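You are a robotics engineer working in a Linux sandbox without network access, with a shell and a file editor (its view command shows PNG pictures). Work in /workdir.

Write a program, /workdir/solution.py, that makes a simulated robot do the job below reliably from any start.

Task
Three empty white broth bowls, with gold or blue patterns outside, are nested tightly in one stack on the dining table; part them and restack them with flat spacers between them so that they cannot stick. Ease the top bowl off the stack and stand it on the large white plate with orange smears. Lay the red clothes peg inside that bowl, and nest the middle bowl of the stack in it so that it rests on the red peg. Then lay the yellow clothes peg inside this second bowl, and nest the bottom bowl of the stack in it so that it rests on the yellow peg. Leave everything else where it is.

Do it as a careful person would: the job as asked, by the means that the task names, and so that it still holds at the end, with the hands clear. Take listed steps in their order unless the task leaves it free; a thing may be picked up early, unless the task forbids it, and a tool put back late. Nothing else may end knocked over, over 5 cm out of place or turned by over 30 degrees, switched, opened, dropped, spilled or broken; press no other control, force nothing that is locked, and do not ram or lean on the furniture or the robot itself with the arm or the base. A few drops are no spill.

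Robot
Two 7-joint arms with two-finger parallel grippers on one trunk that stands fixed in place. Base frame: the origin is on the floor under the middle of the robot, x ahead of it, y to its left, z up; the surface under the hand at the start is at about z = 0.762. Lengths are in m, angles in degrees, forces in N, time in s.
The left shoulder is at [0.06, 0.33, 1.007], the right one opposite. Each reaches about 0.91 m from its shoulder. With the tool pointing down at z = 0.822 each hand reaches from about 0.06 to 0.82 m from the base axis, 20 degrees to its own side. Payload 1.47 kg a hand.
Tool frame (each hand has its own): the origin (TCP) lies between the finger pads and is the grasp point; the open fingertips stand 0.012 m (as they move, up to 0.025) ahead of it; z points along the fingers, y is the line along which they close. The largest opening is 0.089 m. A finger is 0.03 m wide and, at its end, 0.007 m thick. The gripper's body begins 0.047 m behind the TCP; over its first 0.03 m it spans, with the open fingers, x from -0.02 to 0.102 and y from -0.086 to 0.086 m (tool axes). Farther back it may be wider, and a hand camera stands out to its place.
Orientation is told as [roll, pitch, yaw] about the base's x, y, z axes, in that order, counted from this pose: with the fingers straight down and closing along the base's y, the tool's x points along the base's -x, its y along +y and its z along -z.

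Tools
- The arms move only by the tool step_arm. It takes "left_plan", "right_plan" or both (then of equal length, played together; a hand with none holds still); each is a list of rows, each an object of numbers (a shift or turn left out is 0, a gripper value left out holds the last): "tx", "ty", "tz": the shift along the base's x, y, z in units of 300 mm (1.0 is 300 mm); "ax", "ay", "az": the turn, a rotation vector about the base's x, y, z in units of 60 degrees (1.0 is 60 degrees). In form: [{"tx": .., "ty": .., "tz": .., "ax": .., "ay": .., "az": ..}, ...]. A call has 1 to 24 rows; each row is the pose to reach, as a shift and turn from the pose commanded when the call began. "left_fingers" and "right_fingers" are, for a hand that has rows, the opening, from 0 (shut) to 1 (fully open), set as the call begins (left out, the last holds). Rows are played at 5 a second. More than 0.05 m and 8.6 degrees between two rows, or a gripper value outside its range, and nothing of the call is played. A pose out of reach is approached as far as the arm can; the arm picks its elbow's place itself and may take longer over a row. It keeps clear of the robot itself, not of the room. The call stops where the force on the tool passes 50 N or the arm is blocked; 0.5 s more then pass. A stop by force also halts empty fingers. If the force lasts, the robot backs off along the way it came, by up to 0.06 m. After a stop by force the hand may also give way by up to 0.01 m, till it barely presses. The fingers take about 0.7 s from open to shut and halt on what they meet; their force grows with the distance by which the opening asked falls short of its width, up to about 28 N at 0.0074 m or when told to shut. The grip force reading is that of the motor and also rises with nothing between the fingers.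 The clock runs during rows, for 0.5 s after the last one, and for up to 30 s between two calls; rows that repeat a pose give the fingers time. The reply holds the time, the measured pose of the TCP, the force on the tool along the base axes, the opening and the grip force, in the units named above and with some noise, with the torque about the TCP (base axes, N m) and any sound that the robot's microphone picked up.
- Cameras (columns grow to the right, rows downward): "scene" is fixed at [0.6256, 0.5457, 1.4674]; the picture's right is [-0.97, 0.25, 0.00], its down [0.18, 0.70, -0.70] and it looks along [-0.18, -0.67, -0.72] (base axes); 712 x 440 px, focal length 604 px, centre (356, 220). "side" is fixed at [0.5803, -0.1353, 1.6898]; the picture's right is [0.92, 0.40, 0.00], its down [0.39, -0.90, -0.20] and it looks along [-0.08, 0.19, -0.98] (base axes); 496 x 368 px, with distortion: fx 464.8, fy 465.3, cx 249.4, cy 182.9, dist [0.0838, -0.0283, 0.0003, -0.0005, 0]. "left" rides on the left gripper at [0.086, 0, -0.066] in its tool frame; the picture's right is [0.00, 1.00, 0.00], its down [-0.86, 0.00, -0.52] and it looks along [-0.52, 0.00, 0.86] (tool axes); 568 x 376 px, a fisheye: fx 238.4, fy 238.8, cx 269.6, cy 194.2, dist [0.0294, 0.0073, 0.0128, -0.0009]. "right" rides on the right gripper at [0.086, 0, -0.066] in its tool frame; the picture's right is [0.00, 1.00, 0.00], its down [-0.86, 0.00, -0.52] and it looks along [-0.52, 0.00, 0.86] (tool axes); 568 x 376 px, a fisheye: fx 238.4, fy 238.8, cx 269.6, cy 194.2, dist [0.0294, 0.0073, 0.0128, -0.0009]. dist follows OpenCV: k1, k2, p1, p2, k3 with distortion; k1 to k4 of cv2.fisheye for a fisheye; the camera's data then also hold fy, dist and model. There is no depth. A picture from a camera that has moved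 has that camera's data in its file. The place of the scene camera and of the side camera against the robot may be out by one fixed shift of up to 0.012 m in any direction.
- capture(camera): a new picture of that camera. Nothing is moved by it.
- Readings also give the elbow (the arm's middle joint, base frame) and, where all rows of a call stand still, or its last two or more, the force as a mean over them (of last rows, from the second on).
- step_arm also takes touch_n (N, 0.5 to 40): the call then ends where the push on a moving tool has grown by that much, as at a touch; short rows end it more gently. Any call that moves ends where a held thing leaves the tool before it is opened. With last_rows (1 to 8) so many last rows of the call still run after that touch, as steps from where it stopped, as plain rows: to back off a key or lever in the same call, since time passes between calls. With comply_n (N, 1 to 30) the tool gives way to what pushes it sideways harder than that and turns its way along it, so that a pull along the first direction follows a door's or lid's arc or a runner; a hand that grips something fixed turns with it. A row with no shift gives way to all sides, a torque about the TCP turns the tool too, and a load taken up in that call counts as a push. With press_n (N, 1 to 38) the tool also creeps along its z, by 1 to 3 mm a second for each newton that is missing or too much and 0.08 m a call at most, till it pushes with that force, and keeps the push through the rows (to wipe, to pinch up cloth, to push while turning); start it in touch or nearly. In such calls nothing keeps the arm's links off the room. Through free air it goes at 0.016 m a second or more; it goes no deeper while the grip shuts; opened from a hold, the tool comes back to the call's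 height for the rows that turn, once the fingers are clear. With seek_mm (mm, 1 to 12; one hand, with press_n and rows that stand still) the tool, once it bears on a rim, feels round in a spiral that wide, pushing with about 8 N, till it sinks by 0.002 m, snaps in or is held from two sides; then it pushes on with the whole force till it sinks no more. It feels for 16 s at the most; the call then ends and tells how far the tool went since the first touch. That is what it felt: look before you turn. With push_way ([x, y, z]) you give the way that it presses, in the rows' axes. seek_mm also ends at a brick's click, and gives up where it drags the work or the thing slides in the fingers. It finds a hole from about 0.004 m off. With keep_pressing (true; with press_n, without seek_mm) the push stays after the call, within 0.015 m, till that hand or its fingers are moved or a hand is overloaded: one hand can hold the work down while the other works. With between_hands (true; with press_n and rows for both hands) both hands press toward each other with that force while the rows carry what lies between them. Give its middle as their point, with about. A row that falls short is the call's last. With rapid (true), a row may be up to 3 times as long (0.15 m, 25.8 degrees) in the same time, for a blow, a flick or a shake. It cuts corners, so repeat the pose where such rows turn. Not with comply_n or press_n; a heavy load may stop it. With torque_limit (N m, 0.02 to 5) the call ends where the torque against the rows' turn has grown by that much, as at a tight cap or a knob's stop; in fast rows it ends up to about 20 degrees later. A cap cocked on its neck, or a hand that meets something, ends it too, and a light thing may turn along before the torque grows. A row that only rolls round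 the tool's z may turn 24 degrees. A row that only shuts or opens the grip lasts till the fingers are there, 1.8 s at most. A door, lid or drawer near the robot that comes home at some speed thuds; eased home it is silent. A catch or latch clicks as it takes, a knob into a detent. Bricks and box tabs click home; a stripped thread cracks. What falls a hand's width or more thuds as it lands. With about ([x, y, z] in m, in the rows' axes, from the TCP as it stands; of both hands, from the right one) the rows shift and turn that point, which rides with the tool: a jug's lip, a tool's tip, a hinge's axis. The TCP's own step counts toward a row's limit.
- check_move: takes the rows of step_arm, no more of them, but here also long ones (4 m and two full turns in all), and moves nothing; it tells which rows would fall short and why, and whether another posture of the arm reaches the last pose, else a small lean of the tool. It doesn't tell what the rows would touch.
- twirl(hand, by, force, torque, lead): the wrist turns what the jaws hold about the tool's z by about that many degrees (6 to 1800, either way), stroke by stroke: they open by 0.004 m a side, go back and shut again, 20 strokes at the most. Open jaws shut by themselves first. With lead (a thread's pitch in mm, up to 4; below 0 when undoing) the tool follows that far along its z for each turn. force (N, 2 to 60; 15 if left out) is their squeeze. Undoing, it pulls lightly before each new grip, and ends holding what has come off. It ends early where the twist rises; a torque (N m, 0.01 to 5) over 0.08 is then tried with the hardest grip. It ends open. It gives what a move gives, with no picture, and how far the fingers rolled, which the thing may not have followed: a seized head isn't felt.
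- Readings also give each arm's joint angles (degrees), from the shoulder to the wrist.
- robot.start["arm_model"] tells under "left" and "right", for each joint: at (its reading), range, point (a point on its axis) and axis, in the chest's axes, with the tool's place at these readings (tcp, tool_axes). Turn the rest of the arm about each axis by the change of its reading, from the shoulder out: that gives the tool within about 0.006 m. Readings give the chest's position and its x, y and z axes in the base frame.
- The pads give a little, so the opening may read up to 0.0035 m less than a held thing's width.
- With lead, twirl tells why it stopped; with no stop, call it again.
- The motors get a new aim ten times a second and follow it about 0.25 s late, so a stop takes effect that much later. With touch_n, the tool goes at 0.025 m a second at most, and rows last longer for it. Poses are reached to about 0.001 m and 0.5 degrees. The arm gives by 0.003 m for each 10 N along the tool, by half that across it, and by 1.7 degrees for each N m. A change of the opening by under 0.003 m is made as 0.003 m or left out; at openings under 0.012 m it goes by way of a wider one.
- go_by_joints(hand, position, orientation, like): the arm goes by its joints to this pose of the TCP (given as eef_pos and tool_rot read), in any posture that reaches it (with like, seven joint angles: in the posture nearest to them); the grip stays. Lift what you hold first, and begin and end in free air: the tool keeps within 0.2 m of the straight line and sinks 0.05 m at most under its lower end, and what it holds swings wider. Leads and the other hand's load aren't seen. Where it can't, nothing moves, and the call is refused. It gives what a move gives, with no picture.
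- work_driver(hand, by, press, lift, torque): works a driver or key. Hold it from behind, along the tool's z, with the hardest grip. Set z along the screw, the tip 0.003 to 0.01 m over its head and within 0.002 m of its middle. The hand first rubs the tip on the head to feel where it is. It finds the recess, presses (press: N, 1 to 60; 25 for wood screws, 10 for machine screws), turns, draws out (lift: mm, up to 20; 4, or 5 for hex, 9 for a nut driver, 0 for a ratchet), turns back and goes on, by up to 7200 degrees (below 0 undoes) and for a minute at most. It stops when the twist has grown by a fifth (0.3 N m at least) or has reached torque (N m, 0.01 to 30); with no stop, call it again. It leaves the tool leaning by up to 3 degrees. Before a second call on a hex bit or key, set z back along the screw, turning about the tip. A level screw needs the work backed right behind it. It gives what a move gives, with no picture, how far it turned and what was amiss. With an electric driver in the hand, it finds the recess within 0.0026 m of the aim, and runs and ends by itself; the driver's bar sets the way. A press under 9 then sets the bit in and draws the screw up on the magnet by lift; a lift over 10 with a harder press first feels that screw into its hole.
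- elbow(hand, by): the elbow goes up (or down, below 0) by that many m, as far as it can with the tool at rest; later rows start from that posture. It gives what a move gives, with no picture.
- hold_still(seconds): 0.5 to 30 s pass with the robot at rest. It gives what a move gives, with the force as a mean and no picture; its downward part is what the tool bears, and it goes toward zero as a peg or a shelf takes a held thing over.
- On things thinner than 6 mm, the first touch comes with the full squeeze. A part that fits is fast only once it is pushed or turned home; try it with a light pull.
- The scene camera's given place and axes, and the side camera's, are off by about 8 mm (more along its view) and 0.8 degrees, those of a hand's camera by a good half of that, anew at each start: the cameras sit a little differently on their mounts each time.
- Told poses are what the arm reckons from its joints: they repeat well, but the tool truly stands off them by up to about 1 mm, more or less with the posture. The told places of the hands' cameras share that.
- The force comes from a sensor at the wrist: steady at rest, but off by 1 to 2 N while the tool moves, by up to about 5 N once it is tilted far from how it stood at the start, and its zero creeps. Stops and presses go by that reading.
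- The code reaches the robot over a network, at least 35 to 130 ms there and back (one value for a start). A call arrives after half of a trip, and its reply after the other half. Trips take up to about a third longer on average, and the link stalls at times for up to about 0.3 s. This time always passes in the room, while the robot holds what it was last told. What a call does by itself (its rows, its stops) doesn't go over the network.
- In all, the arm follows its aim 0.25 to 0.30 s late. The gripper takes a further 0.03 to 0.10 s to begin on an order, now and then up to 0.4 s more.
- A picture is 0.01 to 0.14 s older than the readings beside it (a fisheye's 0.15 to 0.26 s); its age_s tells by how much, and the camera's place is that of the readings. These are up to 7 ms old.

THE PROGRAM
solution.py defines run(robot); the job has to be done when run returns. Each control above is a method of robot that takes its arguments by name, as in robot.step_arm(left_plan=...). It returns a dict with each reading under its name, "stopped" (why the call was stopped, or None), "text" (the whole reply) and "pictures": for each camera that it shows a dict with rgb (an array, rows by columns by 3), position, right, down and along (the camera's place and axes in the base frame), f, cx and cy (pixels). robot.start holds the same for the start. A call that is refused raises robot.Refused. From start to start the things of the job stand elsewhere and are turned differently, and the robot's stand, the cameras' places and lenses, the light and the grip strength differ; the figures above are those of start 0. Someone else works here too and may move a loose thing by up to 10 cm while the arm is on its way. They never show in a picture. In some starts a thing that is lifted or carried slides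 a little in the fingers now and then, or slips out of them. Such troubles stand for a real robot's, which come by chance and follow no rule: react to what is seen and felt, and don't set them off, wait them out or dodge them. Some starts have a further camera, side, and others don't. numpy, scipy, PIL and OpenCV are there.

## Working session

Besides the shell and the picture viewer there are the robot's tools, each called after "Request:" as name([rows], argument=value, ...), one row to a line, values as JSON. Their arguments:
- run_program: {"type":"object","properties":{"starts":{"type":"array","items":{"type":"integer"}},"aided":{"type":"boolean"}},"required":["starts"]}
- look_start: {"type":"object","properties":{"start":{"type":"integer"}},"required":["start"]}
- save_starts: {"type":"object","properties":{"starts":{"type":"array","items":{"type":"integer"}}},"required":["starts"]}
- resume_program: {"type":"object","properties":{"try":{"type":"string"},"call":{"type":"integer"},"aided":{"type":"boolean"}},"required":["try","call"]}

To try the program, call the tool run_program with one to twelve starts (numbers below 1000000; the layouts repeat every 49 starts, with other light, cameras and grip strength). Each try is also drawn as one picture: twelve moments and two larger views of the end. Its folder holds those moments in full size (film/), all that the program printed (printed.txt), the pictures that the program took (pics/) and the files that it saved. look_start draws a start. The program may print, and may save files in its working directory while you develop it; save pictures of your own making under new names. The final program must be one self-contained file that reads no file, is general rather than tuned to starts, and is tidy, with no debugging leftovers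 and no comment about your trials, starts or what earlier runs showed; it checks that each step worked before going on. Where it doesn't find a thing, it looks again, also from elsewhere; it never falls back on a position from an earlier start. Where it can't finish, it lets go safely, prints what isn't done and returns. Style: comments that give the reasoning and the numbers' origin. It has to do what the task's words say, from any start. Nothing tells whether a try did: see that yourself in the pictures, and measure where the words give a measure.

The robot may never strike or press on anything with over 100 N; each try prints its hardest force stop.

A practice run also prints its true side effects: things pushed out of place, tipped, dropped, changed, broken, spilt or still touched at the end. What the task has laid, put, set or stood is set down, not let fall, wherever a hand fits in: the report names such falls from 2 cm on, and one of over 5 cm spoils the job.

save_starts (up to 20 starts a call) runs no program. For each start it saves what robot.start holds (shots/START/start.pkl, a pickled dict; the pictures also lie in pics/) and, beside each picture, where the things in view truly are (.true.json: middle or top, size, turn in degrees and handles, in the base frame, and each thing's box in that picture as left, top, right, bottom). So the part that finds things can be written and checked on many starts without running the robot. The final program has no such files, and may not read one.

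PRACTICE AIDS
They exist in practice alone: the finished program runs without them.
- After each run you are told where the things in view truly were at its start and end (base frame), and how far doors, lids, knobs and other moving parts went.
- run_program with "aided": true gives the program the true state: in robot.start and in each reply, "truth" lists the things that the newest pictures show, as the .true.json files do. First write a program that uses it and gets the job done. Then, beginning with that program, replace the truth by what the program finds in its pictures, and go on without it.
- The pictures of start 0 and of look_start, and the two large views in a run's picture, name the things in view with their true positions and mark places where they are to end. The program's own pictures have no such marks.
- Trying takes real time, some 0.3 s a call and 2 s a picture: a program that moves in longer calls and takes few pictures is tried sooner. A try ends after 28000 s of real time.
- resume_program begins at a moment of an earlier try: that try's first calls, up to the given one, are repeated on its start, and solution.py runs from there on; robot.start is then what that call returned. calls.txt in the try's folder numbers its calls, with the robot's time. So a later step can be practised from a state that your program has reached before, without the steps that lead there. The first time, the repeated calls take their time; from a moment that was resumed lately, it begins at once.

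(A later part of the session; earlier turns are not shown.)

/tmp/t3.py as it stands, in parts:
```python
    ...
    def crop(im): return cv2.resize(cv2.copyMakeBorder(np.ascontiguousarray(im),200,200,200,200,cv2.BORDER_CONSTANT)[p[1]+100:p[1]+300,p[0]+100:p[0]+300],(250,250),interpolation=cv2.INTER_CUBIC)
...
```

Request:
run_program(starts=[1036,1037,1038,1039,1040,1041,1042,1043,1044,1045,1046,1047])

```text
start 1036: the program ran to its end; ended at 428 s after 282 calls; force stops 0; side effects: none; picture: runs/032_start1036/film.png
truly, at the start (base frame, m): broth bowl middle [0.54, -0.07, 0.821], turned -90.0 degrees; plate middle [0.56, 0.155, 0.771], turned -90.0 degrees; clothes peg middle [0.742, 0.149, 0.766], turned -79.0 degrees; broth bowl middle [0.54, -0.07, 0.81], turned -90.0 degrees; clothes peg middle [0.473, 0.032, 0.766], turned 88.0 degrees; broth bowl middle [0.54, -0.07, 0.798], turned -90.0 degrees; remote power button middle [0.536, -0.23, 0.781], slid to -0.0 (shut 0.0, open 0.002); remote channel button middle [0.555, -0.266, 0.781], slid to -0.0 (shut 0.0, open 0.002); remote number one button middle [0.57, -0.298, 0.781], slid to -0.0 (shut 0.0, open 0.002); remote control middle [0.565, -0.285, 0.77], turned 28.0 degrees; remote number two button middle [0.58, -0.317, 0.781], slid to -0.0 (shut 0.0, open 0.002); remote number three button middle [0.589, -0.336, 0.781], slid to -0.0 (shut 0.0, open 0.002); saucer middle [0.685, 0.015, 0.771], turned -90.0 degrees; teaspoon middle [0.73, -0.069, 0.765], turned -20.0 degrees
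truly, at the end (base frame, m): broth bowl middle [0.561, 0.156, 0.802], turned -89.0 degrees; plate middle [0.56, 0.155, 0.771], turned -90.0 degrees; clothes peg middle [0.561, 0.156, 0.783], turned -52.0 degrees; broth bowl middle [0.564, 0.155, 0.824], turned -89.0 degrees; clothes peg middle [0.564, 0.153, 0.806], turned 72.0 degrees; broth bowl middle [0.565, 0.156, 0.846], turned -90.0 degrees; remote number two button middle [0.58, -0.317, 0.781], slid to -0.0 (shut 0.0, open 0.002); remote number three button middle [0.589, -0.336, 0.781], slid to -0.0 (shut 0.0, open 0.002); remote number one button middle [0.57, -0.298, 0.781], slid to -0.0 (shut 0.0, open 0.002); remote channel button middle [0.555, -0.266, 0.781], slid to -0.0 (shut 0.0, open 0.002); remote control middle [0.565, -0.285, 0.77], turned 28.0 degrees; remote power button middle [0.536, -0.23, 0.781], slid to -0.0 (shut 0.0, open 0.002); mug middle [0.703, 0.257, 0.815], turned -80.0 degrees
truly, parts that move: remote power button slides from 0 (shut) to 2 (open) mm: -0 at the start, -0 to -0 on the way, -0 at the end; remote channel button slides from 0 (shut) to 2 (open) mm: -0 at the start, -0 to -0 on the way, -0 at the end; remote number one button slides from 0 (shut) to 2 (open) mm: -0 at the start, -0 to -0 on the way, -0 at the end; remote number two button slides from 0 (shut) to 2 (open) mm: -0 at the start, -0 to -0 on the way, -0 at the end; remote number three button slides from 0 (shut) to 2 (open) mm: -0 at the start, -0 to -0 on the way, -0 at the end
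Done: the three bowls stand on the plate with a peg between each pair.

start 1037: the program ran to its end; ended at 527 s after 336 calls; force stops 0; side effects: none; picture: runs/032_start1037/film.png
truly, at the start (base frame, m): broth bowl middle [0.59, -0.12, 0.821], turned -90.0 degrees; plate middle [0.61, 0.105, 0.771], turned -90.0 degrees; clothes peg middle [0.796, 0.091, 0.766], turned -70.0 degrees; broth bowl middle [0.59, -0.12, 0.81], turned -90.0 degrees; clothes peg middle [0.48, 0.01, 0.766], turned -90.0 degrees; broth bowl middle [0.59, -0.12, 0.798], turned -90.0 degrees; remote power button middle [0.586, -0.28, 0.781], slid to -0.0 (shut 0.0, open 0.002); remote channel button middle [0.605, -0.316, 0.781], slid to -0.0 (shut 0.0, open 0.002); remote number one button middle [0.62, -0.348, 0.781], slid to -0.0 (shut 0.0, open 0.002); remote control middle [0.615, -0.335, 0.77], turned 28.0 degrees; remote number two button middle [0.63, -0.367, 0.781], slid to -0.0 (shut 0.0, open 0.002); remote number three button middle [0.639, -0.386, 0.781], slid to -0.0 (shut 0.0, open 0.002); teaspoon middle [0.78, -0.119, 0.765], turned -20.0 degrees; mug middle [0.753, 0.207, 0.815], turned -80.0 degrees; saucer middle [0.735, -0.035, 0.771], turned -90.0 degrees
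truly, at the end (base frame, m): broth bowl middle [0.611, 0.104, 0.802], turned -91.0 degrees; plate middle [0.61, 0.105, 0.771], turned -90.0 degrees; clothes peg middle [0.611, 0.103, 0.784], turned -57.0 degrees; broth bowl middle [0.613, 0.105, 0.824], turned -88.0 degrees; clothes peg middle [0.613, 0.106, 0.806], turned -96.0 degrees; broth bowl middle [0.616, 0.105, 0.846], turned -86.0 degrees; remote channel button middle [0.605, -0.316, 0.781], slid to -0.0 (shut 0.0, open 0.002); remote number one button middle [0.62, -0.348, 0.781], slid to -0.0 (shut 0.0, open 0.002); remote power button middle [0.586, -0.28, 0.781], slid to -0.0 (shut 0.0, open 0.002); remote number two button middle [0.63, -0.367, 0.781], slid to -0.0 (shut 0.0, open 0.002); remote number three button middle [0.639, -0.386, 0.781], slid to -0.0 (shut 0.0, open 0.002); remote control middle [0.615, -0.335, 0.77], turned 28.0 degrees; mug middle [0.753, 0.207, 0.815], turned -80.0 degrees
truly, parts that move: remote power button slides from 0 (shut) to 2 (open) mm: -0 at the start, -0 to -0 on the way, -0 at the end; remote channel button slides from 0 (shut) to 2 (open) mm: -0 at the start, -0 to -0 on the way, -0 at the end; remote number one button slides from 0 (shut) to 2 (open) mm: -0 at the start, -0 to -0 on the way, -0 at the end; remote number two button slides from 0 (shut) to 2 (open) mm: -0 at the start, -0 to -0 on the way, -0 at the end; remote number three button slides from 0 (shut) to 2 (open) mm: -0 at the start, -0 to -0 on the way, -0 at the end
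While trying to nest the middle bowl on the red peg: the bowl slid in the fingers.
Done: the three bowls stand on the plate with a peg between each pair.

start 1038: the program ran to its end; ended at 494 s after 307 calls; force stops 0; side effects: none; picture: runs/032_start1038/film.png
truly, at the start (base frame, m): broth bowl middle [0.59, -0.12, 0.821], turned -90.0 degrees; plate middle [0.61, 0.105, 0.771], turned -90.0 degrees; clothes peg middle [0.797, 0.1, 0.766], turned 92.0 degrees; broth bowl middle [0.59, -0.12, 0.81], turned -90.0 degrees; clothes peg middle [0.48, 0.01, 0.766], turned -90.0 degrees; broth bowl middle [0.59, -0.12, 0.798], turned -90.0 degrees; remote power button middle [0.586, -0.28, 0.781], slid to -0.0 (shut 0.0, open 0.002); remote channel button middle [0.605, -0.316, 0.781], slid to -0.0 (shut 0.0, open 0.002); remote number one button middle [0.62, -0.348, 0.781], slid to -0.0 (shut 0.0, open 0.002); remote control middle [0.615, -0.335, 0.77], turned 28.0 degrees; mug middle [0.753, 0.207, 0.815], turned -80.0 degrees; remote number two button middle [0.63, -0.367, 0.781], slid to -0.0 (shut 0.0, open 0.002); remote number three button middle [0.639, -0.386, 0.781], slid to -0.0 (shut 0.0, open 0.002)
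truly, at the end (base frame, m): broth bowl middle [0.612, 0.105, 0.802], turned -89.0 degrees; plate middle [0.61, 0.105, 0.771], turned -90.0 degrees; clothes peg middle [0.612, 0.107, 0.784], turned 120.0 degrees; broth bowl middle [0.614, 0.105, 0.825], turned -84.0 degrees; clothes peg middle [0.617, 0.106, 0.805], turned -99.0 degrees; broth bowl middle [0.615, 0.103, 0.845], turned -85.0 degrees; remote channel button middle [0.605, -0.316, 0.781], slid to -0.0 (shut 0.0, open 0.002); remote number one button middle [0.62, -0.348, 0.781], slid to -0.0 (shut 0.0, open 0.002); remote power button middle [0.586, -0.28, 0.781], slid to -0.0 (shut 0.0, open 0.002); remote number two button middle [0.63, -0.367, 0.781], slid to -0.0 (shut 0.0, open 0.002); remote number three button middle [0.639, -0.386, 0.781], slid to -0.0 (shut 0.0, open 0.002); remote control middle [0.615, -0.335, 0.77], turned 28.0 degrees; mug middle [0.753, 0.207, 0.815], turned -80.0 degrees
truly, parts that move: remote power button slides from 0 (shut) to 2 (open) mm: -0 at the start, -0 to -0 on the way, -0 at the end; remote channel button slides from 0 (shut) to 2 (open) mm: -0 at the start, -0 to -0 on the way, -0 at the end; remote number one button slides from 0 (shut) to 2 (open) mm: -0 at the start, -0 to -0 on the way, -0 at the end; remote number two button slides from 0 (shut) to 2 (open) mm: -0 at the start, -0 to -0 on the way, -0 at the end; remote number three button slides from 0 (shut) to 2 (open) mm: -0 at the start, -0 to -0 on the way, -0 at the end
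Done: the three bowls stand on the plate with a peg between each pair.

start 1039: the program ran to its end; ended at 619 s after 366 calls; force stops 0; side effects: none; picture: runs/032_start1039/film.png
truly, at the start (base frame, m): broth bowl middle [0.59, -0.07, 0.821], turned -90.0 degrees; plate middle [0.61, 0.155, 0.771], turned -90.0 degrees; clothes peg middle [0.874, 0.262, 0.766], turned -155.0 degrees; broth bowl middle [0.59, -0.07, 0.81], turned -90.0 degrees; clothes peg middle [0.48, 0.06, 0.766], turned -90.0 degrees; broth bowl middle [0.59, -0.07, 0.798], turned -90.0 degrees; remote power button middle [0.586, -0.23, 0.781], slid to -0.0 (shut 0.0, open 0.002); remote channel button middle [0.605, -0.266, 0.781], slid to -0.0 (shut 0.0, open 0.002); remote control middle [0.615, -0.285, 0.77], turned 28.0 degrees; remote number one button middle [0.62, -0.298, 0.781], slid to -0.0 (shut 0.0, open 0.002); remote number two button middle [0.63, -0.317, 0.781], slid to -0.0 (shut 0.0, open 0.002); remote number three button middle [0.639, -0.336, 0.781], slid to -0.0 (shut 0.0, open 0.002); mug middle [0.753, 0.257, 0.815], turned -80.0 degrees; saucer middle [0.735, 0.015, 0.771], turned -90.0 degrees; teaspoon middle [0.78, -0.069, 0.765], turned -20.0 degrees
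truly, at the end (base frame, m): broth bowl middle [0.61, 0.154, 0.802], turned -90.0 degrees; plate middle [0.61, 0.155, 0.771], turned -90.0 degrees; clothes peg middle [0.609, 0.152, 0.784], turned -103.0 degrees; broth bowl middle [0.611, 0.155, 0.824], turned -90.0 degrees; clothes peg middle [0.612, 0.158, 0.805], turned -90.0 degrees; broth bowl middle [0.614, 0.159, 0.846], turned -89.0 degrees; remote number one button middle [0.62, -0.298, 0.781], slid to -0.0 (shut 0.0, open 0.002); remote number two button middle [0.63, -0.317, 0.781], slid to -0.0 (shut 0.0, open 0.002); remote number three button middle [0.639, -0.336, 0.781], slid to -0.0 (shut 0.0, open 0.002); remote channel button middle [0.605, -0.266, 0.781], slid to -0.0 (shut 0.0, open 0.002); remote control middle [0.615, -0.285, 0.77], turned 28.0 degrees; mug middle [0.753, 0.257, 0.815], turned -80.0 degrees
truly, parts that move: remote power button slides from 0 (shut) to 2 (open) mm: -0 at the start, -0 to -0 on the way, -0 at the end; remote channel button slides from 0 (shut) to 2 (open) mm: -0 at the start, -0 to -0 on the way, -0 at the end; remote number one button slides from 0 (shut) to 2 (open) mm: -0 at the start, -0 to -0 on the way, -0 at the end; remote number two button slides from 0 (shut) to 2 (open) mm: -0 at the start, -0 to -0 on the way, -0 at the end; remote number three button slides from 0 (shut) to 2 (open) mm: -0 at the start, -0 to -0 on the way, -0 at the end
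Done: the three bowls stand on the plate with a peg between each pair.

start 1040: the program ran to its end; ended at 572 s after 337 calls; force stops 0; side effects: none; picture: runs/032_start1040/film.png
truly, at the start (base frame, m): broth bowl middle [0.54, -0.12, 0.821], turned -90.0 degrees; plate middle [0.56, 0.105, 0.771], turned -90.0 degrees; clothes peg middle [0.814, 0.214, 0.766], turned 36.0 degrees; broth bowl middle [0.54, -0.12, 0.81], turned -90.0 degrees; clothes peg middle [0.43, 0.01, 0.766], turned -90.0 degrees; broth bowl middle [0.54, -0.12, 0.798], turned -90.0 degrees; remote power button middle [0.536, -0.28, 0.781], slid to -0.0 (shut 0.0, open 0.002); remote channel button middle [0.555, -0.316, 0.781], slid to -0.0 (shut 0.0, open 0.002); remote number one button middle [0.57, -0.348, 0.781], slid to -0.0 (shut 0.0, open 0.002); remote control middle [0.565, -0.335, 0.77], turned 28.0 degrees; remote number two button middle [0.58, -0.367, 0.781], slid to -0.0 (shut 0.0, open 0.002); remote number three button middle [0.589, -0.386, 0.781], slid to -0.0 (shut 0.0, open 0.002); saucer middle [0.685, -0.035, 0.771], turned -90.0 degrees; teaspoon middle [0.73, -0.119, 0.765], turned -20.0 degrees; mug middle [0.703, 0.207, 0.815], turned -80.0 degrees
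truly, at the end (base frame, m): broth bowl middle [0.561, 0.104, 0.802], turned -90.0 degrees; plate middle [0.56, 0.105, 0.771], turned -90.0 degrees; clothes peg middle [0.565, 0.104, 0.783], turned -17.0 degrees; broth bowl middle [0.564, 0.103, 0.824], turned -53.0 degrees; clothes peg middle [0.564, 0.103, 0.806], turned -62.0 degrees; broth bowl middle [0.565, 0.103, 0.846], turned -83.0 degrees; remote number one button middle [0.57, -0.348, 0.781], slid to -0.0 (shut 0.0, open 0.002); remote channel button middle [0.555, -0.316, 0.781], slid to -0.0 (shut 0.0, open 0.002); remote number two button middle [0.58, -0.367, 0.781], slid to -0.0 (shut 0.0, open 0.002); remote number three button middle [0.589, -0.386, 0.781], slid to -0.0 (shut 0.0, open 0.002); remote power button middle [0.536, -0.28, 0.781], slid to -0.0 (shut 0.0, open 0.002); remote control middle [0.565, -0.335, 0.77], turned 28.0 degrees; mug middle [0.703, 0.207, 0.815], turned -80.0 degrees
truly, parts that move: remote power button slides from 0 (shut) to 2 (open) mm: -0 at the start, -0 to -0 on the way, -0 at the end; remote channel button slides from 0 (shut) to 2 (open) mm: -0 at the start, -0 to -0 on the way, -0 at the end; remote number one button slides from 0 (shut) to 2 (open) mm: -0 at the start, -0 to -0 on the way, -0 at the end; remote number two button slides from 0 (shut) to 2 (open) mm: -0 at the start, -0 to -0 on the way, -0 at the end; remote number three button slides from 0 (shut) to 2 (open) mm: -0 at the start, -0 to -0 on the way, -0 at the end
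Done: the three bowls stand on the plate with a peg between each pair.

start 1041: the program ran to its end; ended at 608 s after 374 calls; force stops 0; side effects: none; picture: runs/032_start1041/film.png
truly, at the start (base frame, m): broth bowl middle [0.59, -0.12, 0.821], turned -90.0 degrees; plate middle [0.61, 0.105, 0.771], turned -90.0 degrees; clothes peg middle [0.781, 0.088, 0.766], turned -157.0 degrees; broth bowl middle [0.59, -0.12, 0.81], turned -90.0 degrees; clothes peg middle [0.47, -0.033, 0.766], turned 134.0 degrees; broth bowl middle [0.59, -0.12, 0.798], turned -90.0 degrees; remote power button middle [0.586, -0.28, 0.781], slid to -0.0 (shut 0.0, open 0.002); remote channel button middle [0.605, -0.316, 0.781], slid to -0.0 (shut 0.0, open 0.002); mug middle [0.753, 0.207, 0.815], turned -80.0 degrees; remote number one button middle [0.62, -0.348, 0.781], slid to -0.0 (shut 0.0, open 0.002); remote control middle [0.615, -0.335, 0.77], turned 28.0 degrees; remote number two button middle [0.63, -0.367, 0.781], slid to -0.0 (shut 0.0, open 0.002); remote number three button middle [0.639, -0.386, 0.781], slid to -0.0 (shut 0.0, open 0.002); saucer middle [0.735, -0.035, 0.771], turned -90.0 degrees
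truly, at the end (base frame, m): broth bowl middle [0.609, 0.104, 0.802], turned -89.0 degrees; plate middle [0.61, 0.105, 0.771], turned -90.0 degrees; clothes peg middle [0.607, 0.101, 0.783], turned 149.0 degrees; broth bowl middle [0.611, 0.103, 0.824], turned -124.0 degrees; clothes peg middle [0.61, 0.105, 0.804], turned 151.0 degrees; broth bowl middle [0.611, 0.105, 0.846], turned -87.0 degrees; remote channel button middle [0.605, -0.316, 0.781], slid to -0.0 (shut 0.0, open 0.002); remote number one button middle [0.62, -0.348, 0.781], slid to -0.0 (shut 0.0, open 0.002); remote power button middle [0.586, -0.28, 0.781], slid to -0.0 (shut 0.0, open 0.002); remote number two button middle [0.63, -0.367, 0.781], slid to -0.0 (shut 0.0, open 0.002); remote number three button middle [0.639, -0.386, 0.781], slid to -0.0 (shut 0.0, open 0.002); remote control middle [0.615, -0.335, 0.77], turned 28.0 degrees; mug middle [0.753, 0.207, 0.815], turned -80.0 degrees
truly, parts that move: remote power button slides from 0 (shut) to 2 (open) mm: -0 at the start, -0 to -0 on the way, -0 at the end; remote channel button slides from 0 (shut) to 2 (open) mm: -0 at the start, -0 to -0 on the way, -0 at the end; remote number one button slides from 0 (shut) to 2 (open) mm: -0 at the start, -0 to -0 on the way, -0 at the end; remote number two button slides from 0 (shut) to 2 (open) mm: -0 at the start, -0 to -0 on the way, -0 at the end; remote number three button slides from 0 (shut) to 2 (open) mm: -0 at the start, -0 to -0 on the way, -0 at the end
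While trying to nest the middle bowl on the red peg: the bowl slid in the fingers.
Done: the three bowls stand on the plate with a peg between each pair.

start 1042: the program ran to its end; ended at 503 s after 334 calls; force stops 0; side effects: none; picture: runs/032_start1042/film.png
truly, at the start (base frame, m): broth bowl middle [0.54, -0.12, 0.821], turned -90.0 degrees; plate middle [0.56, 0.105, 0.771], turned -90.0 degrees; clothes peg middle [0.714, 0.078, 0.766], turned 65.0 degrees; broth bowl middle [0.54, -0.12, 0.81], turned -90.0 degrees; clothes peg middle [0.43, 0.01, 0.766], turned -90.0 degrees; broth bowl middle [0.54, -0.12, 0.798], turned -90.0 degrees; remote power button middle [0.536, -0.28, 0.781], slid to -0.0 (shut 0.0, open 0.002); remote channel button middle [0.555, -0.316, 0.781], slid to -0.0 (shut 0.0, open 0.002); remote number one button middle [0.57, -0.348, 0.781], slid to -0.0 (shut 0.0, open 0.002); remote control middle [0.565, -0.335, 0.77], turned 28.0 degrees; remote number two button middle [0.58, -0.367, 0.781], slid to -0.0 (shut 0.0, open 0.002); remote number three button middle [0.589, -0.386, 0.781], slid to -0.0 (shut 0.0, open 0.002); teaspoon middle [0.73, -0.119, 0.765], turned -20.0 degrees; saucer middle [0.685, -0.035, 0.771], turned -90.0 degrees; mug middle [0.703, 0.207, 0.815], turned -80.0 degrees; baursak middle [0.91, -0.06, 0.78], turned -51.0 degrees
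truly, at the end (base frame, m): broth bowl middle [0.563, 0.106, 0.802], turned -91.0 degrees; plate middle [0.56, 0.105, 0.771], turned -90.0 degrees; clothes peg middle [0.563, 0.106, 0.784], turned 65.0 degrees; broth bowl middle [0.562, 0.104, 0.825], turned -53.0 degrees; clothes peg middle [0.561, 0.104, 0.806], turned -107.0 degrees; broth bowl middle [0.561, 0.104, 0.847], turned -51.0 degrees; remote number one button middle [0.57, -0.348, 0.781], slid to -0.0 (shut 0.0, open 0.002); remote channel button middle [0.555, -0.316, 0.781], slid to -0.0 (shut 0.0, open 0.002); remote number two button middle [0.58, -0.367, 0.781], slid to -0.0 (shut 0.0, open 0.002); remote number three button middle [0.589, -0.386, 0.781], slid to -0.0 (shut 0.0, open 0.002); remote power button middle [0.536, -0.28, 0.781], slid to -0.0 (shut 0.0, open 0.002); remote control middle [0.565, -0.335, 0.77], turned 28.0 degrees; mug middle [0.703, 0.207, 0.815], turned -80.0 degrees
truly, parts that move: remote power button slides from 0 (shut) to 2 (open) mm: -0 at the start, -0 to -0 on the way, -0 at the end; remote channel button slides from 0 (shut) to 2 (open) mm: -0 at the start, -0 to -0 on the way, -0 at the end; remote number one button slides from 0 (shut) to 2 (open) mm: -0 at the start, -0 to -0 on the way, -0 at the end; remote number two button slides from 0 (shut) to 2 (open) mm: -0 at the start, -0 to -0 on the way, -0 at the end; remote number three button slides from 0 (shut) to 2 (open) mm: -0 at the start, -0 to -0 on the way, -0 at the end
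While trying to nest the middle bowl on the red peg: the bowl slipped out of the fingers.
Done: the three bowls stand on the plate with a peg between each pair.

start 1043: the program ran to its end; ended at 546 s after 340 calls; force stops 0; side effects: none; picture: runs/032_start1043/film.png
truly, at the start (base frame, m): broth bowl middle [0.59, -0.12, 0.821], turned -90.0 degrees; plate middle [0.61, 0.105, 0.771], turned -90.0 degrees; clothes peg middle [0.87, 0.251, 0.766], turned 81.0 degrees; broth bowl middle [0.59, -0.12, 0.81], turned -90.0 degrees; clothes peg middle [0.477, -0.014, 0.766], turned -20.0 degrees; broth bowl middle [0.59, -0.12, 0.798], turned -90.0 degrees; mug middle [0.753, 0.207, 0.815], turned -80.0 degrees; remote power button middle [0.586, -0.28, 0.781], slid to -0.0 (shut 0.0, open 0.002); saucer middle [0.735, -0.035, 0.771], turned -90.0 degrees; remote channel button middle [0.605, -0.316, 0.781], slid to -0.0 (shut 0.0, open 0.002)
truly, at the end (base frame, m): broth bowl middle [0.611, 0.105, 0.802], turned -92.0 degrees; plate middle [0.61, 0.105, 0.771], turned -90.0 degrees; clothes peg middle [0.611, 0.104, 0.783], turned 87.0 degrees; broth bowl middle [0.612, 0.106, 0.824], turned -117.0 degrees; clothes peg middle [0.611, 0.102, 0.804], turned -21.0 degrees; broth bowl middle [0.612, 0.106, 0.848], turned -91.0 degrees; remote channel button middle [0.605, -0.316, 0.781], slid to -0.0 (shut 0.0, open 0.002); remote number one button middle [0.62, -0.348, 0.781], slid to -0.0 (shut 0.0, open 0.002); remote power button middle [0.586, -0.28, 0.781], slid to -0.0 (shut 0.0, open 0.002); remote number two button middle [0.63, -0.367, 0.781], slid to -0.0 (shut 0.0, open 0.002); remote number three button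 middle [0.639, -0.386, 0.781], slid to -0.0 (shut 0.0, open 0.002); remote control middle [0.615, -0.335, 0.77], turned 28.0 degrees; mug middle [0.753, 0.207, 0.815], turned -80.0 degrees
truly, parts that move: remote power button slides from 0 (shut) to 2 (open) mm: -0 at the start, -0 to -0 on the way, -0 at the end; remote channel button slides from 0 (shut) to 2 (open) mm: -0 at the start, -0 to -0 on the way, -0 at the end; remote number one button slides from 0 (shut) to 2 (open) mm: -0 at the start, -0 to -0 on the way, -0 at the end; remote number two button slides from 0 (shut) to 2 (open) mm: -0 at the start, -0 to -0 on the way, -0 at the end; remote number three button slides from 0 (shut) to 2 (open) mm: -0 at the start, -0 to -0 on the way, -0 at the end
Done: the three bowls stand on the plate with a peg between each pair.

start 1044: the program ran to its end; ended at 437 s after 282 calls; force stops 0; side effects: none; picture: runs/032_start1044/film.png
truly, at the start (base frame, m): broth bowl middle [0.54, -0.07, 0.821], turned -90.0 degrees; plate middle [0.56, 0.155, 0.771], turned -90.0 degrees; clothes peg middle [0.831, 0.299, 0.766], turned 109.0 degrees; broth bowl middle [0.54, -0.07, 0.81], turned -90.0 degrees; clothes peg middle [0.42, 0.023, 0.766], turned -138.0 degrees; broth bowl middle [0.54, -0.07, 0.798], turned -90.0 degrees; remote power button middle [0.536, -0.23, 0.781], slid to -0.0 (shut 0.0, open 0.002); remote channel button middle [0.555, -0.266, 0.781], slid to -0.0 (shut 0.0, open 0.002); remote control middle [0.565, -0.285, 0.77], turned 28.0 degrees; remote number one button middle [0.57, -0.298, 0.781], slid to -0.0 (shut 0.0, open 0.002); remote number two button middle [0.58, -0.317, 0.781], slid to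 -0.0 (shut 0.0, open 0.002); remote number three button middle [0.589, -0.336, 0.781], slid to -0.0 (shut 0.0, open 0.002); mug middle [0.703, 0.257, 0.815], turned -80.0 degrees; saucer middle [0.685, 0.015, 0.771], turned -90.0 degrees; teaspoon middle [0.73, -0.069, 0.765], turned -20.0 degrees
truly, at the end (base frame, m): broth bowl middle [0.562, 0.153, 0.802], turned -91.0 degrees; plate middle [0.56, 0.155, 0.771], turned -90.0 degrees; clothes peg middle [0.561, 0.153, 0.784], turned 72.0 degrees; broth bowl middle [0.564, 0.154, 0.824], turned -91.0 degrees; clothes peg middle [0.564, 0.154, 0.806], turned -134.0 degrees; broth bowl middle [0.567, 0.156, 0.847], turned -92.0 degrees; remote number two button middle [0.58, -0.317, 0.781], slid to -0.0 (shut 0.0, open 0.002); remote number three button middle [0.589, -0.336, 0.781], slid to -0.0 (shut 0.0, open 0.002); remote number one button middle [0.57, -0.298, 0.781], slid to -0.0 (shut 0.0, open 0.002); remote channel button middle [0.555, -0.266, 0.781], slid to -0.0 (shut 0.0, open 0.002); remote control middle [0.565, -0.285, 0.77], turned 28.0 degrees; remote power button middle [0.536, -0.23, 0.781], slid to -0.0 (shut 0.0, open 0.002); mug middle [0.703, 0.257, 0.815], turned -80.0 degrees
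truly, parts that move: remote power button slides from 0 (shut) to 2 (open) mm: -0 at the start, -0 to -0 on the way, -0 at the end; remote channel button slides from 0 (shut) to 2 (open) mm: -0 at the start, -0 to -0 on the way, -0 at the end; remote number one button slides from 0 (shut) to 2 (open) mm: -0 at the start, -0 to -0 on the way, -0 at the end; remote number two button slides from 0 (shut) to 2 (open) mm: -0 at the start, -0 to -0 on the way, -0 at the end; remote number three button slides from 0 (shut) to 2 (open) mm: -0 at the start, -0 to -0 on the way, -0 at the end
Done: the three bowls stand on the plate with a peg between each pair.

start 1045: the program ran to its end; ended at 585 s after 334 calls; force stops 0; side effects: none; picture: runs/032_start1045/film.png
truly, at the start (base frame, m): broth bowl middle [0.59, -0.07, 0.821], turned -90.0 degrees; plate middle [0.61, 0.155, 0.771], turned -90.0 degrees; clothes peg middle [0.891, 0.291, 0.766], turned 154.0 degrees; broth bowl middle [0.59, -0.07, 0.81], turned -90.0 degrees; clothes peg middle [0.48, 0.06, 0.766], turned -90.0 degrees; broth bowl middle [0.59, -0.07, 0.798], turned -90.0 degrees; remote power button middle [0.586, -0.23, 0.781], slid to -0.0 (shut 0.0, open 0.002); remote channel button middle [0.605, -0.266, 0.781], slid to -0.0 (shut 0.0, open 0.002); remote control middle [0.615, -0.285, 0.77], turned 28.0 degrees; remote number one button middle [0.62, -0.298, 0.781], slid to -0.0 (shut 0.0, open 0.002); remote number two button middle [0.63, -0.317, 0.781], slid to -0.0 (shut 0.0, open 0.002); remote number three button middle [0.639, -0.336, 0.781], slid to -0.0 (shut 0.0, open 0.002); saucer middle [0.735, 0.015, 0.771], turned -90.0 degrees; teaspoon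 middle [0.78, -0.069, 0.765], turned -20.0 degrees; mug middle [0.753, 0.257, 0.815], turned -80.0 degrees
truly, at the end (base frame, m): broth bowl middle [0.612, 0.158, 0.802], turned -88.0 degrees; plate middle [0.61, 0.155, 0.771], turned -90.0 degrees; clothes peg middle [0.609, 0.156, 0.782], turned 120.0 degrees; broth bowl middle [0.611, 0.156, 0.823], turned -88.0 degrees; clothes peg middle [0.611, 0.158, 0.803], turned -57.0 degrees; broth bowl middle [0.617, 0.158, 0.844], turned -89.0 degrees; remote number one button middle [0.62, -0.298, 0.781], slid to -0.0 (shut 0.0, open 0.002); remote number two button middle [0.63, -0.317, 0.781], slid to -0.0 (shut 0.0, open 0.002); remote number three button middle [0.639, -0.336, 0.781], slid to -0.0 (shut 0.0, open 0.002); remote channel button middle [0.605, -0.266, 0.781], slid to -0.0 (shut 0.0, open 0.002); remote power button middle [0.586, -0.23, 0.781], slid to -0.0 (shut 0.0, open 0.002); remote control middle [0.615, -0.285, 0.77], turned 28.0 degrees; mug middle [0.753, 0.257, 0.815], turned -80.0 degrees
truly, parts that move: remote power button slides from 0 (shut) to 2 (open) mm: -0 at the start, -0 to -0 on the way, -0 at the end; remote channel button slides from 0 (shut) to 2 (open) mm: -0 at the start, -0 to -0 on the way, -0 at the end; remote number one button slides from 0 (shut) to 2 (open) mm: -0 at the start, -0 to -0 on the way, -0 at the end; remote number two button slides from 0 (shut) to 2 (open) mm: -0 at the start, -0 to -0 on the way, -0 at the end; remote number three button slides from 0 (shut) to 2 (open) mm: -0 at the start, -0 to -0 on the way, -0 at the end
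Done: the three bowls stand on the plate with a peg between each pair.

start 1046: the program ran to its end; ended at 497 s after 312 calls; force stops 0; side effects: none; picture: runs/032_start1046/film.png
truly, at the start (base frame, m): broth bowl middle [0.54, -0.12, 0.821], turned -90.0 degrees; plate middle [0.56, 0.105, 0.771], turned -90.0 degrees; clothes peg middle [0.786, 0.252, 0.766], turned 162.0 degrees; broth bowl middle [0.54, -0.12, 0.81], turned -90.0 degrees; clothes peg middle [0.424, 0.057, 0.766], turned 143.0 degrees; broth bowl middle [0.54, -0.12, 0.798], turned -90.0 degrees; remote power button middle [0.536, -0.28, 0.781], slid to -0.0 (shut 0.0, open 0.002); remote channel button middle [0.555, -0.316, 0.781], slid to -0.0 (shut 0.0, open 0.002); remote number one button middle [0.57, -0.348, 0.781], slid to -0.0 (shut 0.0, open 0.002); remote control middle [0.565, -0.335, 0.77], turned 28.0 degrees; remote number two button middle [0.58, -0.367, 0.781], slid to -0.0 (shut 0.0, open 0.002); remote number three button middle [0.589, -0.386, 0.781], slid to -0.0 (shut 0.0, open 0.002); mug middle [0.703, 0.207, 0.815], turned -80.0 degrees; saucer middle [0.685, -0.035, 0.771], turned -90.0 degrees; teaspoon middle [0.73, -0.119, 0.765], turned -20.0 degrees
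truly, at the end (base frame, m): broth bowl middle [0.561, 0.106, 0.802], turned -95.0 degrees; plate middle [0.56, 0.105, 0.771], turned -90.0 degrees; clothes peg middle [0.563, 0.103, 0.782], turned -150.0 degrees; broth bowl middle [0.563, 0.105, 0.823], turned -94.0 degrees; clothes peg middle [0.561, 0.102, 0.803], turned 121.0 degrees; broth bowl middle [0.562, 0.11, 0.845], turned -94.0 degrees; remote number one button middle [0.57, -0.348, 0.781], slid to -0.0 (shut 0.0, open 0.002); remote channel button middle [0.555, -0.316, 0.781], slid to -0.0 (shut 0.0, open 0.002); remote number two button middle [0.58, -0.367, 0.781], slid to -0.0 (shut 0.0, open 0.002); remote number three button middle [0.589, -0.386, 0.781], slid to -0.0 (shut 0.0, open 0.002); remote power button middle [0.536, -0.28, 0.781], slid to -0.0 (shut 0.0, open 0.002); remote control middle [0.565, -0.335, 0.77], turned 28.0 degrees; mug middle [0.703, 0.207, 0.815], turned -80.0 degrees
truly, parts that move: remote power button slides from 0 (shut) to 2 (open) mm: -0 at the start, -0 to -0 on the way, -0 at the end; remote channel button slides from 0 (shut) to 2 (open) mm: -0 at the start, -0 to -0 on the way, -0 at the end; remote number one button slides from 0 (shut) to 2 (open) mm: -0 at the start, -0 to -0 on the way, -0 at the end; remote number two button slides from 0 (shut) to 2 (open) mm: -0 at the start, -0 to -0 on the way, -0 at the end; remote number three button slides from 0 (shut) to 2 (open) mm: -0 at the start, -0 to -0 on the way, -0 at the end
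Done: the three bowls stand on the plate with a peg between each pair.

start 1047: the program ran to its end; ended at 435 s after 280 calls; force stops 0; side effects: none; picture: runs/032_start1047/film.png
truly, at the start (base frame, m): broth bowl middle [0.54, -0.12, 0.821], turned -90.0 degrees; plate middle [0.56, 0.105, 0.771], turned -90.0 degrees; clothes peg middle [0.834, 0.235, 0.766], turned 51.0 degrees; broth bowl middle [0.54, -0.12, 0.81], turned -90.0 degrees; clothes peg middle [0.42, -0.021, 0.766], turned 46.0 degrees; broth bowl middle [0.54, -0.12, 0.798], turned -90.0 degrees; remote power button middle [0.536, -0.28, 0.781], slid to -0.0 (shut 0.0, open 0.002); remote channel button middle [0.555, -0.316, 0.781], slid to -0.0 (shut 0.0, open 0.002); remote number one button middle [0.57, -0.348, 0.781], slid to -0.0 (shut 0.0, open 0.002); remote control middle [0.565, -0.335, 0.77], turned 28.0 degrees; remote number two button middle [0.58, -0.367, 0.781], slid to -0.0 (shut 0.0, open 0.002); remote number three button middle [0.589, -0.386, 0.781], slid to -0.0 (shut 0.0, open 0.002); mug middle [0.703, 0.207, 0.815], turned -80.0 degrees; teaspoon middle [0.73, -0.119, 0.765], turned -20.0 degrees; saucer middle [0.685, -0.035, 0.771], turned -90.0 degrees
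truly, at the end (base frame, m): broth bowl middle [0.561, 0.105, 0.802], turned -91.0 degrees; plate middle [0.56, 0.105, 0.771], turned -90.0 degrees; clothes peg middle [0.564, 0.104, 0.782], turned 48.0 degrees; broth bowl middle [0.562, 0.103, 0.823], turned -55.0 degrees; clothes peg middle [0.561, 0.103, 0.803], turned 53.0 degrees; broth bowl middle [0.559, 0.105, 0.844], turned -91.0 degrees; remote number one button middle [0.57, -0.348, 0.781], slid to -0.0 (shut 0.0, open 0.002); remote channel button middle [0.555, -0.316, 0.781], slid to -0.0 (shut 0.0, open 0.002); remote number two button middle [0.58, -0.367, 0.781], slid to -0.0 (shut 0.0, open 0.002); remote number three button middle [0.589, -0.386, 0.781], slid to -0.0 (shut 0.0, open 0.002); remote power button middle [0.536, -0.28, 0.781], slid to -0.0 (shut 0.0, open 0.002); remote control middle [0.565, -0.335, 0.77], turned 28.0 degrees; mug middle [0.703, 0.207, 0.815], turned -80.0 degrees
truly, parts that move: remote power button slides from 0 (shut) to 2 (open) mm: -0 at the start, -0 to -0 on the way, -0 at the end; remote channel button slides from 0 (shut) to 2 (open) mm: -0 at the start, -0 to -0 on the way, -0 at the end; remote number one button slides from 0 (shut) to 2 (open) mm: -0 at the start, -0 to -0 on the way, -0 at the end; remote number two button slides from 0 (shut) to 2 (open) mm: -0 at the start, -0 to -0 on the way, -0 at the end; remote number three button slides from 0 (shut) to 2 (open) mm: -0 at the start, -0 to -0 on the way, -0 at the end
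Done: the three bowls stand on the plate with a peg between each pair.
```

View /workdir/runs/032_start1043/film.png

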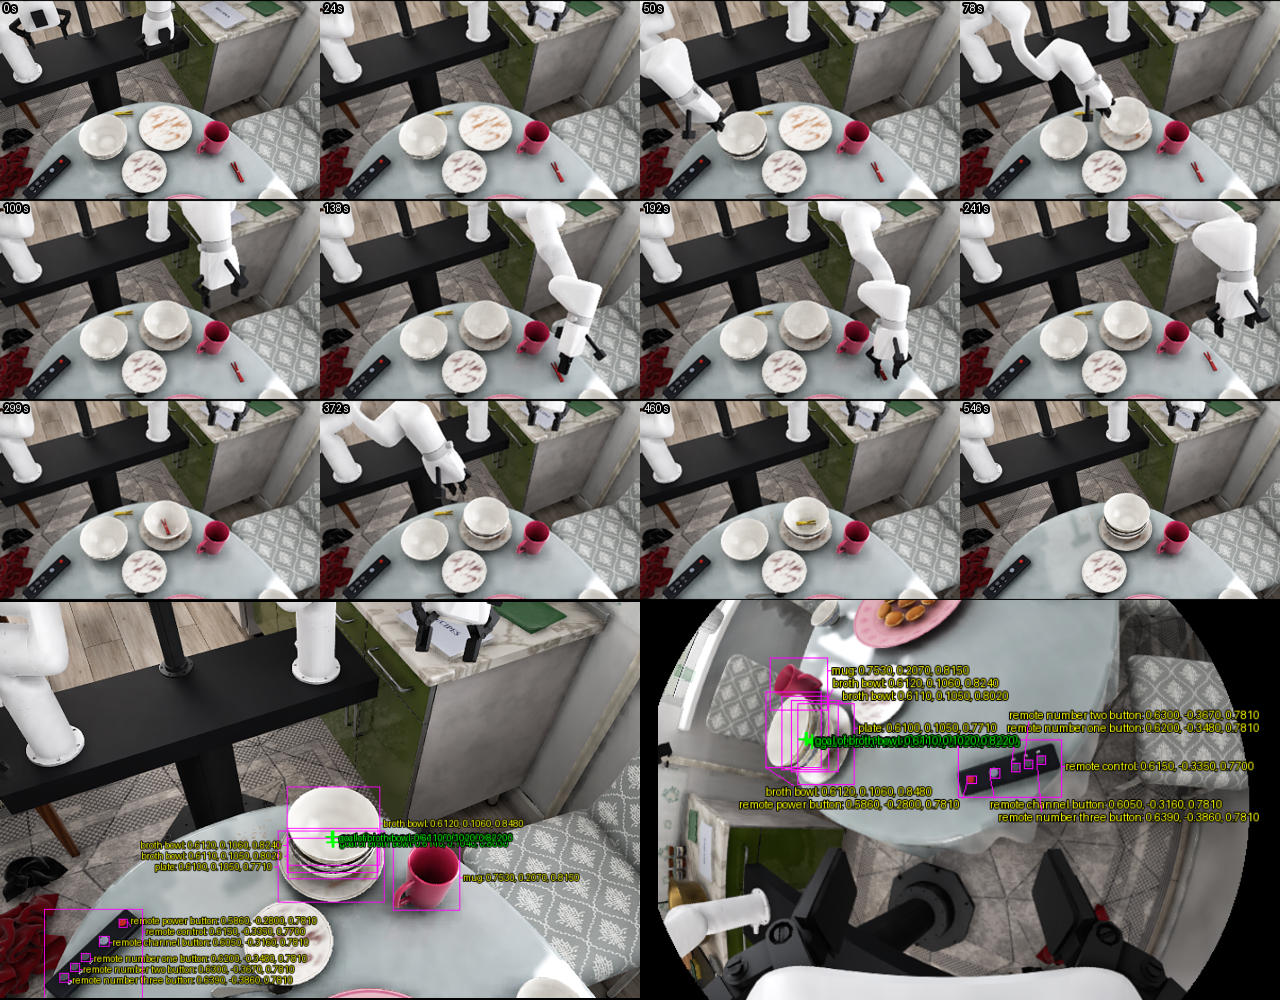

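View /workdir/runs/032_start1042/film.png

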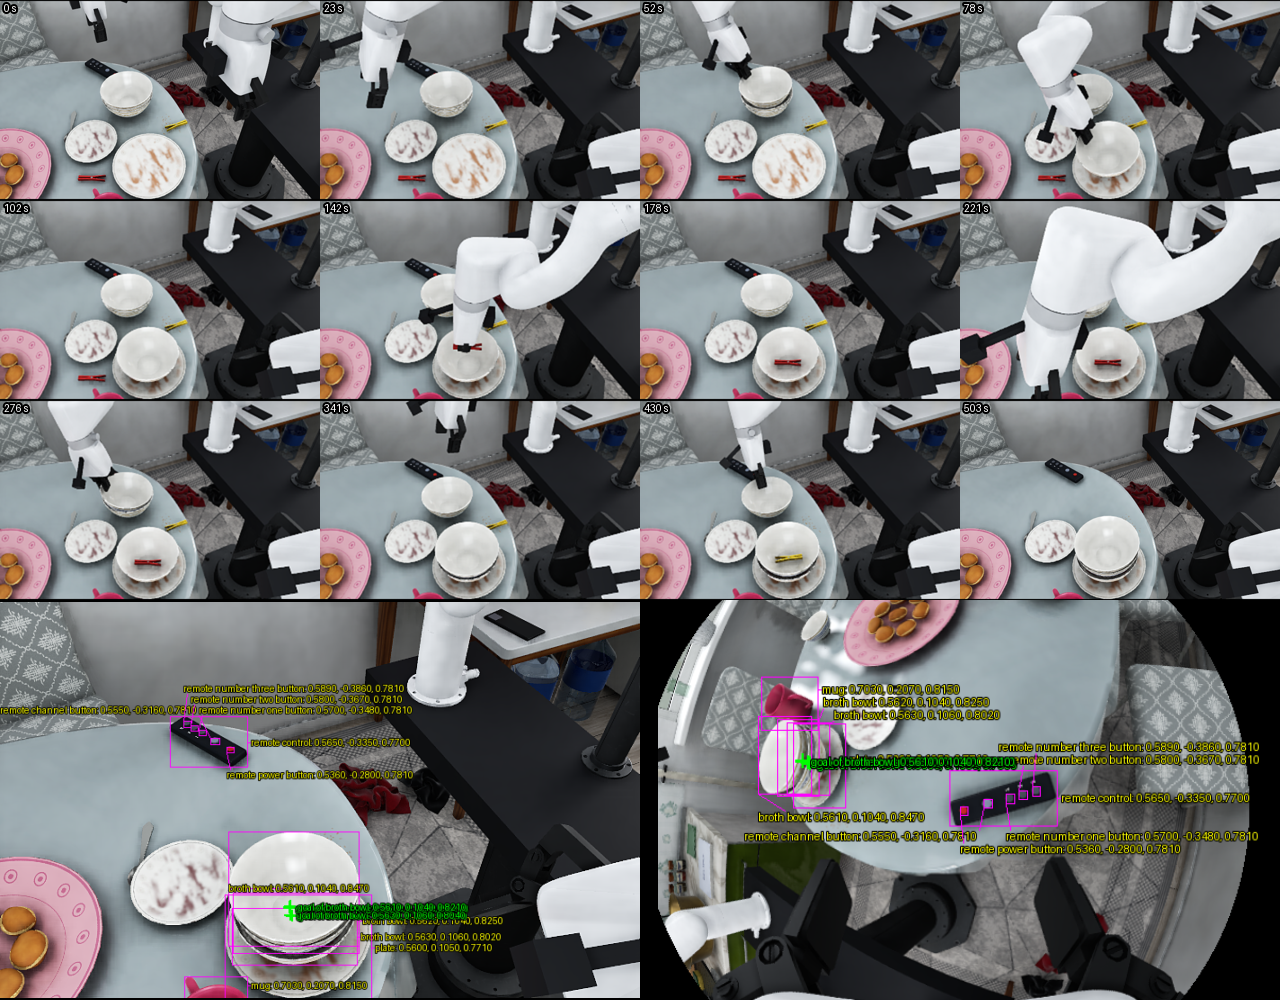

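```bash
cd /workdir; ls runs/032_start1043/pics | grep png | tr '\n' ' '; echo; ls runs/032_start1043/film; grep -L "^Done" runs/0{29,30,31,32}_start*/printed.txt; grep -H -v "^Done" runs/0{29,30,31,32}_start*/printed.txt
```

```text
000_left.png 000_right.png 000_scene.png 000_side.png 006_left.png 010_left.png 013_left.png 017_right.png 020_right.png 024_right.png 031_right.png 034_right.png 037_left.png 044_right.png 054_right.png 056_right.png 061_right.png 063_left.png 068_right.png 082_left.png 086_left.png 089_left.png 093_right.png 096_right.png 100_right.png 114_left.png 118_left.png 121_left.png 125_right.png 128_right.png 131_right.png 152_left.png 155_left.png 158_left.png 161_right.png 165_right.png 168_right.png 180_left.png 182_right.png 193_left.png 196_left.png 199_left.png 202_right.png 205_right.png 209_right.png 214_right.png 218_right.png 224_right.png 233_right.png 235_right.png 239_right.png 241_left.png 245_right.png 255_right.png 267_left.png 270_left.png 273_left.png 276_right.png 280_right.png 283_right.png 294_left.png 296_right.png 306_left.png 309_left.png 312_left.png 315_right.png 318_right.png 321_right.png 327_right.png 330_right.png 337_right.png 341_right.png 343_left.png 347_right.png 357_right.png 368_left.png 371_left.png 374_left.png 378_right.png 381_right.png 384_right.png 
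00_0s.png
01_24s.png
02_50s.png
03_78s.png
04_100s.png
05_138s.png
06_192s.png
07_241s.png
08_299s.png
09_372s.png
10_460s.png
11_546s.png
runs/029_start1007/printed.txt:While trying to lay the red peg in the first bowl: the left hand didn't get where it was sent (out of reach).
runs/032_start1037/printed.txt:While trying to nest the middle bowl on the red peg: the bowl slid in the fingers.
runs/032_start1041/printed.txt:While trying to nest the middle bowl on the red peg: the bowl slid in the fingers.
runs/032_start1042/printed.txt:While trying to nest the middle bowl on the red peg: the bowl slipped out of the fingers.
```

```bash
cd /workdir && python -c "
from PIL import Image
import glob
r='runs/032_start1043/'
ims=[]
for f,box in [('film/10_460s.png',None),('film/11_546s.png',None),('pics/368_left.png',None),('pics/371_left.png',None),('pics/378_right.png',None),('pics/381_right.png',None)]:
    im=Image.open(r+f).convert('RGB'); print(f,im.size); ims.append(im)
W=712;H=440
out=Image.new('RGB',(W*2,H*3))
for i,im in enumerate(ims):
    if i<2:
        w,h=im.size
        im=im.crop((int(w*.35),int(h*.4),int(w*.7),int(h*.85))).resize((W,H),Image.LANCZOS)
    else:
        im=im.resize((664,440),Image.LANCZOS)
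    out.paste(im,((i%2)*W,(i//2)*H))
out.save('/tmp/v1043.png')
"; tail -40 runs/032_start1043/calls.txt | cut -c1-200
```

```text
film/10_460s.png (640, 400)
film/11_546s.png (640, 400)
pics/368_left.png (568, 376)
pics/371_left.png (568, 376)
pics/378_right.png (568, 376)
pics/381_right.png (568, 376)
301 495.2 s capture
302 496.1 s step_arm
303 498.3 s step_arm
304 499.4 s hold_still
305 499.5 s capture
306 500.4 s step_arm
307 501.6 s step_arm
308 503.6 s step_arm
309 505.2 s step_arm
310 506.1 s step_arm
311 508.6 s step_arm
312 510.6 s step_arm
313 511.7 s hold_still
314 511.8 s capture
315 513.7 s step_arm
316 514.5 s step_arm
317 516.3 s step_arm
318 518.7 s step_arm
319 520.3 s step_arm
320 521.7 s step_arm
321 523.7 s step_arm
322 526.1 s go_by_joints
323 528.6 s go_by_joints
324 529.7 s hold_still
325 529.8 s capture
326 531.1 s go_by_joints
327 532.2 s hold_still
328 532.3 s capture
329 534.5 s go_by_joints
330 535.5 s hold_still
331 535.6 s capture
332 538.1 s go_by_joints
333 539.2 s hold_still
334 539.2 s capture
335 541.2 s go_by_joints
336 542.3 s hold_still
337 542.4 s capture
338 544.7 s go_by_joints
339 545.8 s hold_still
340 545.9 s capture
```

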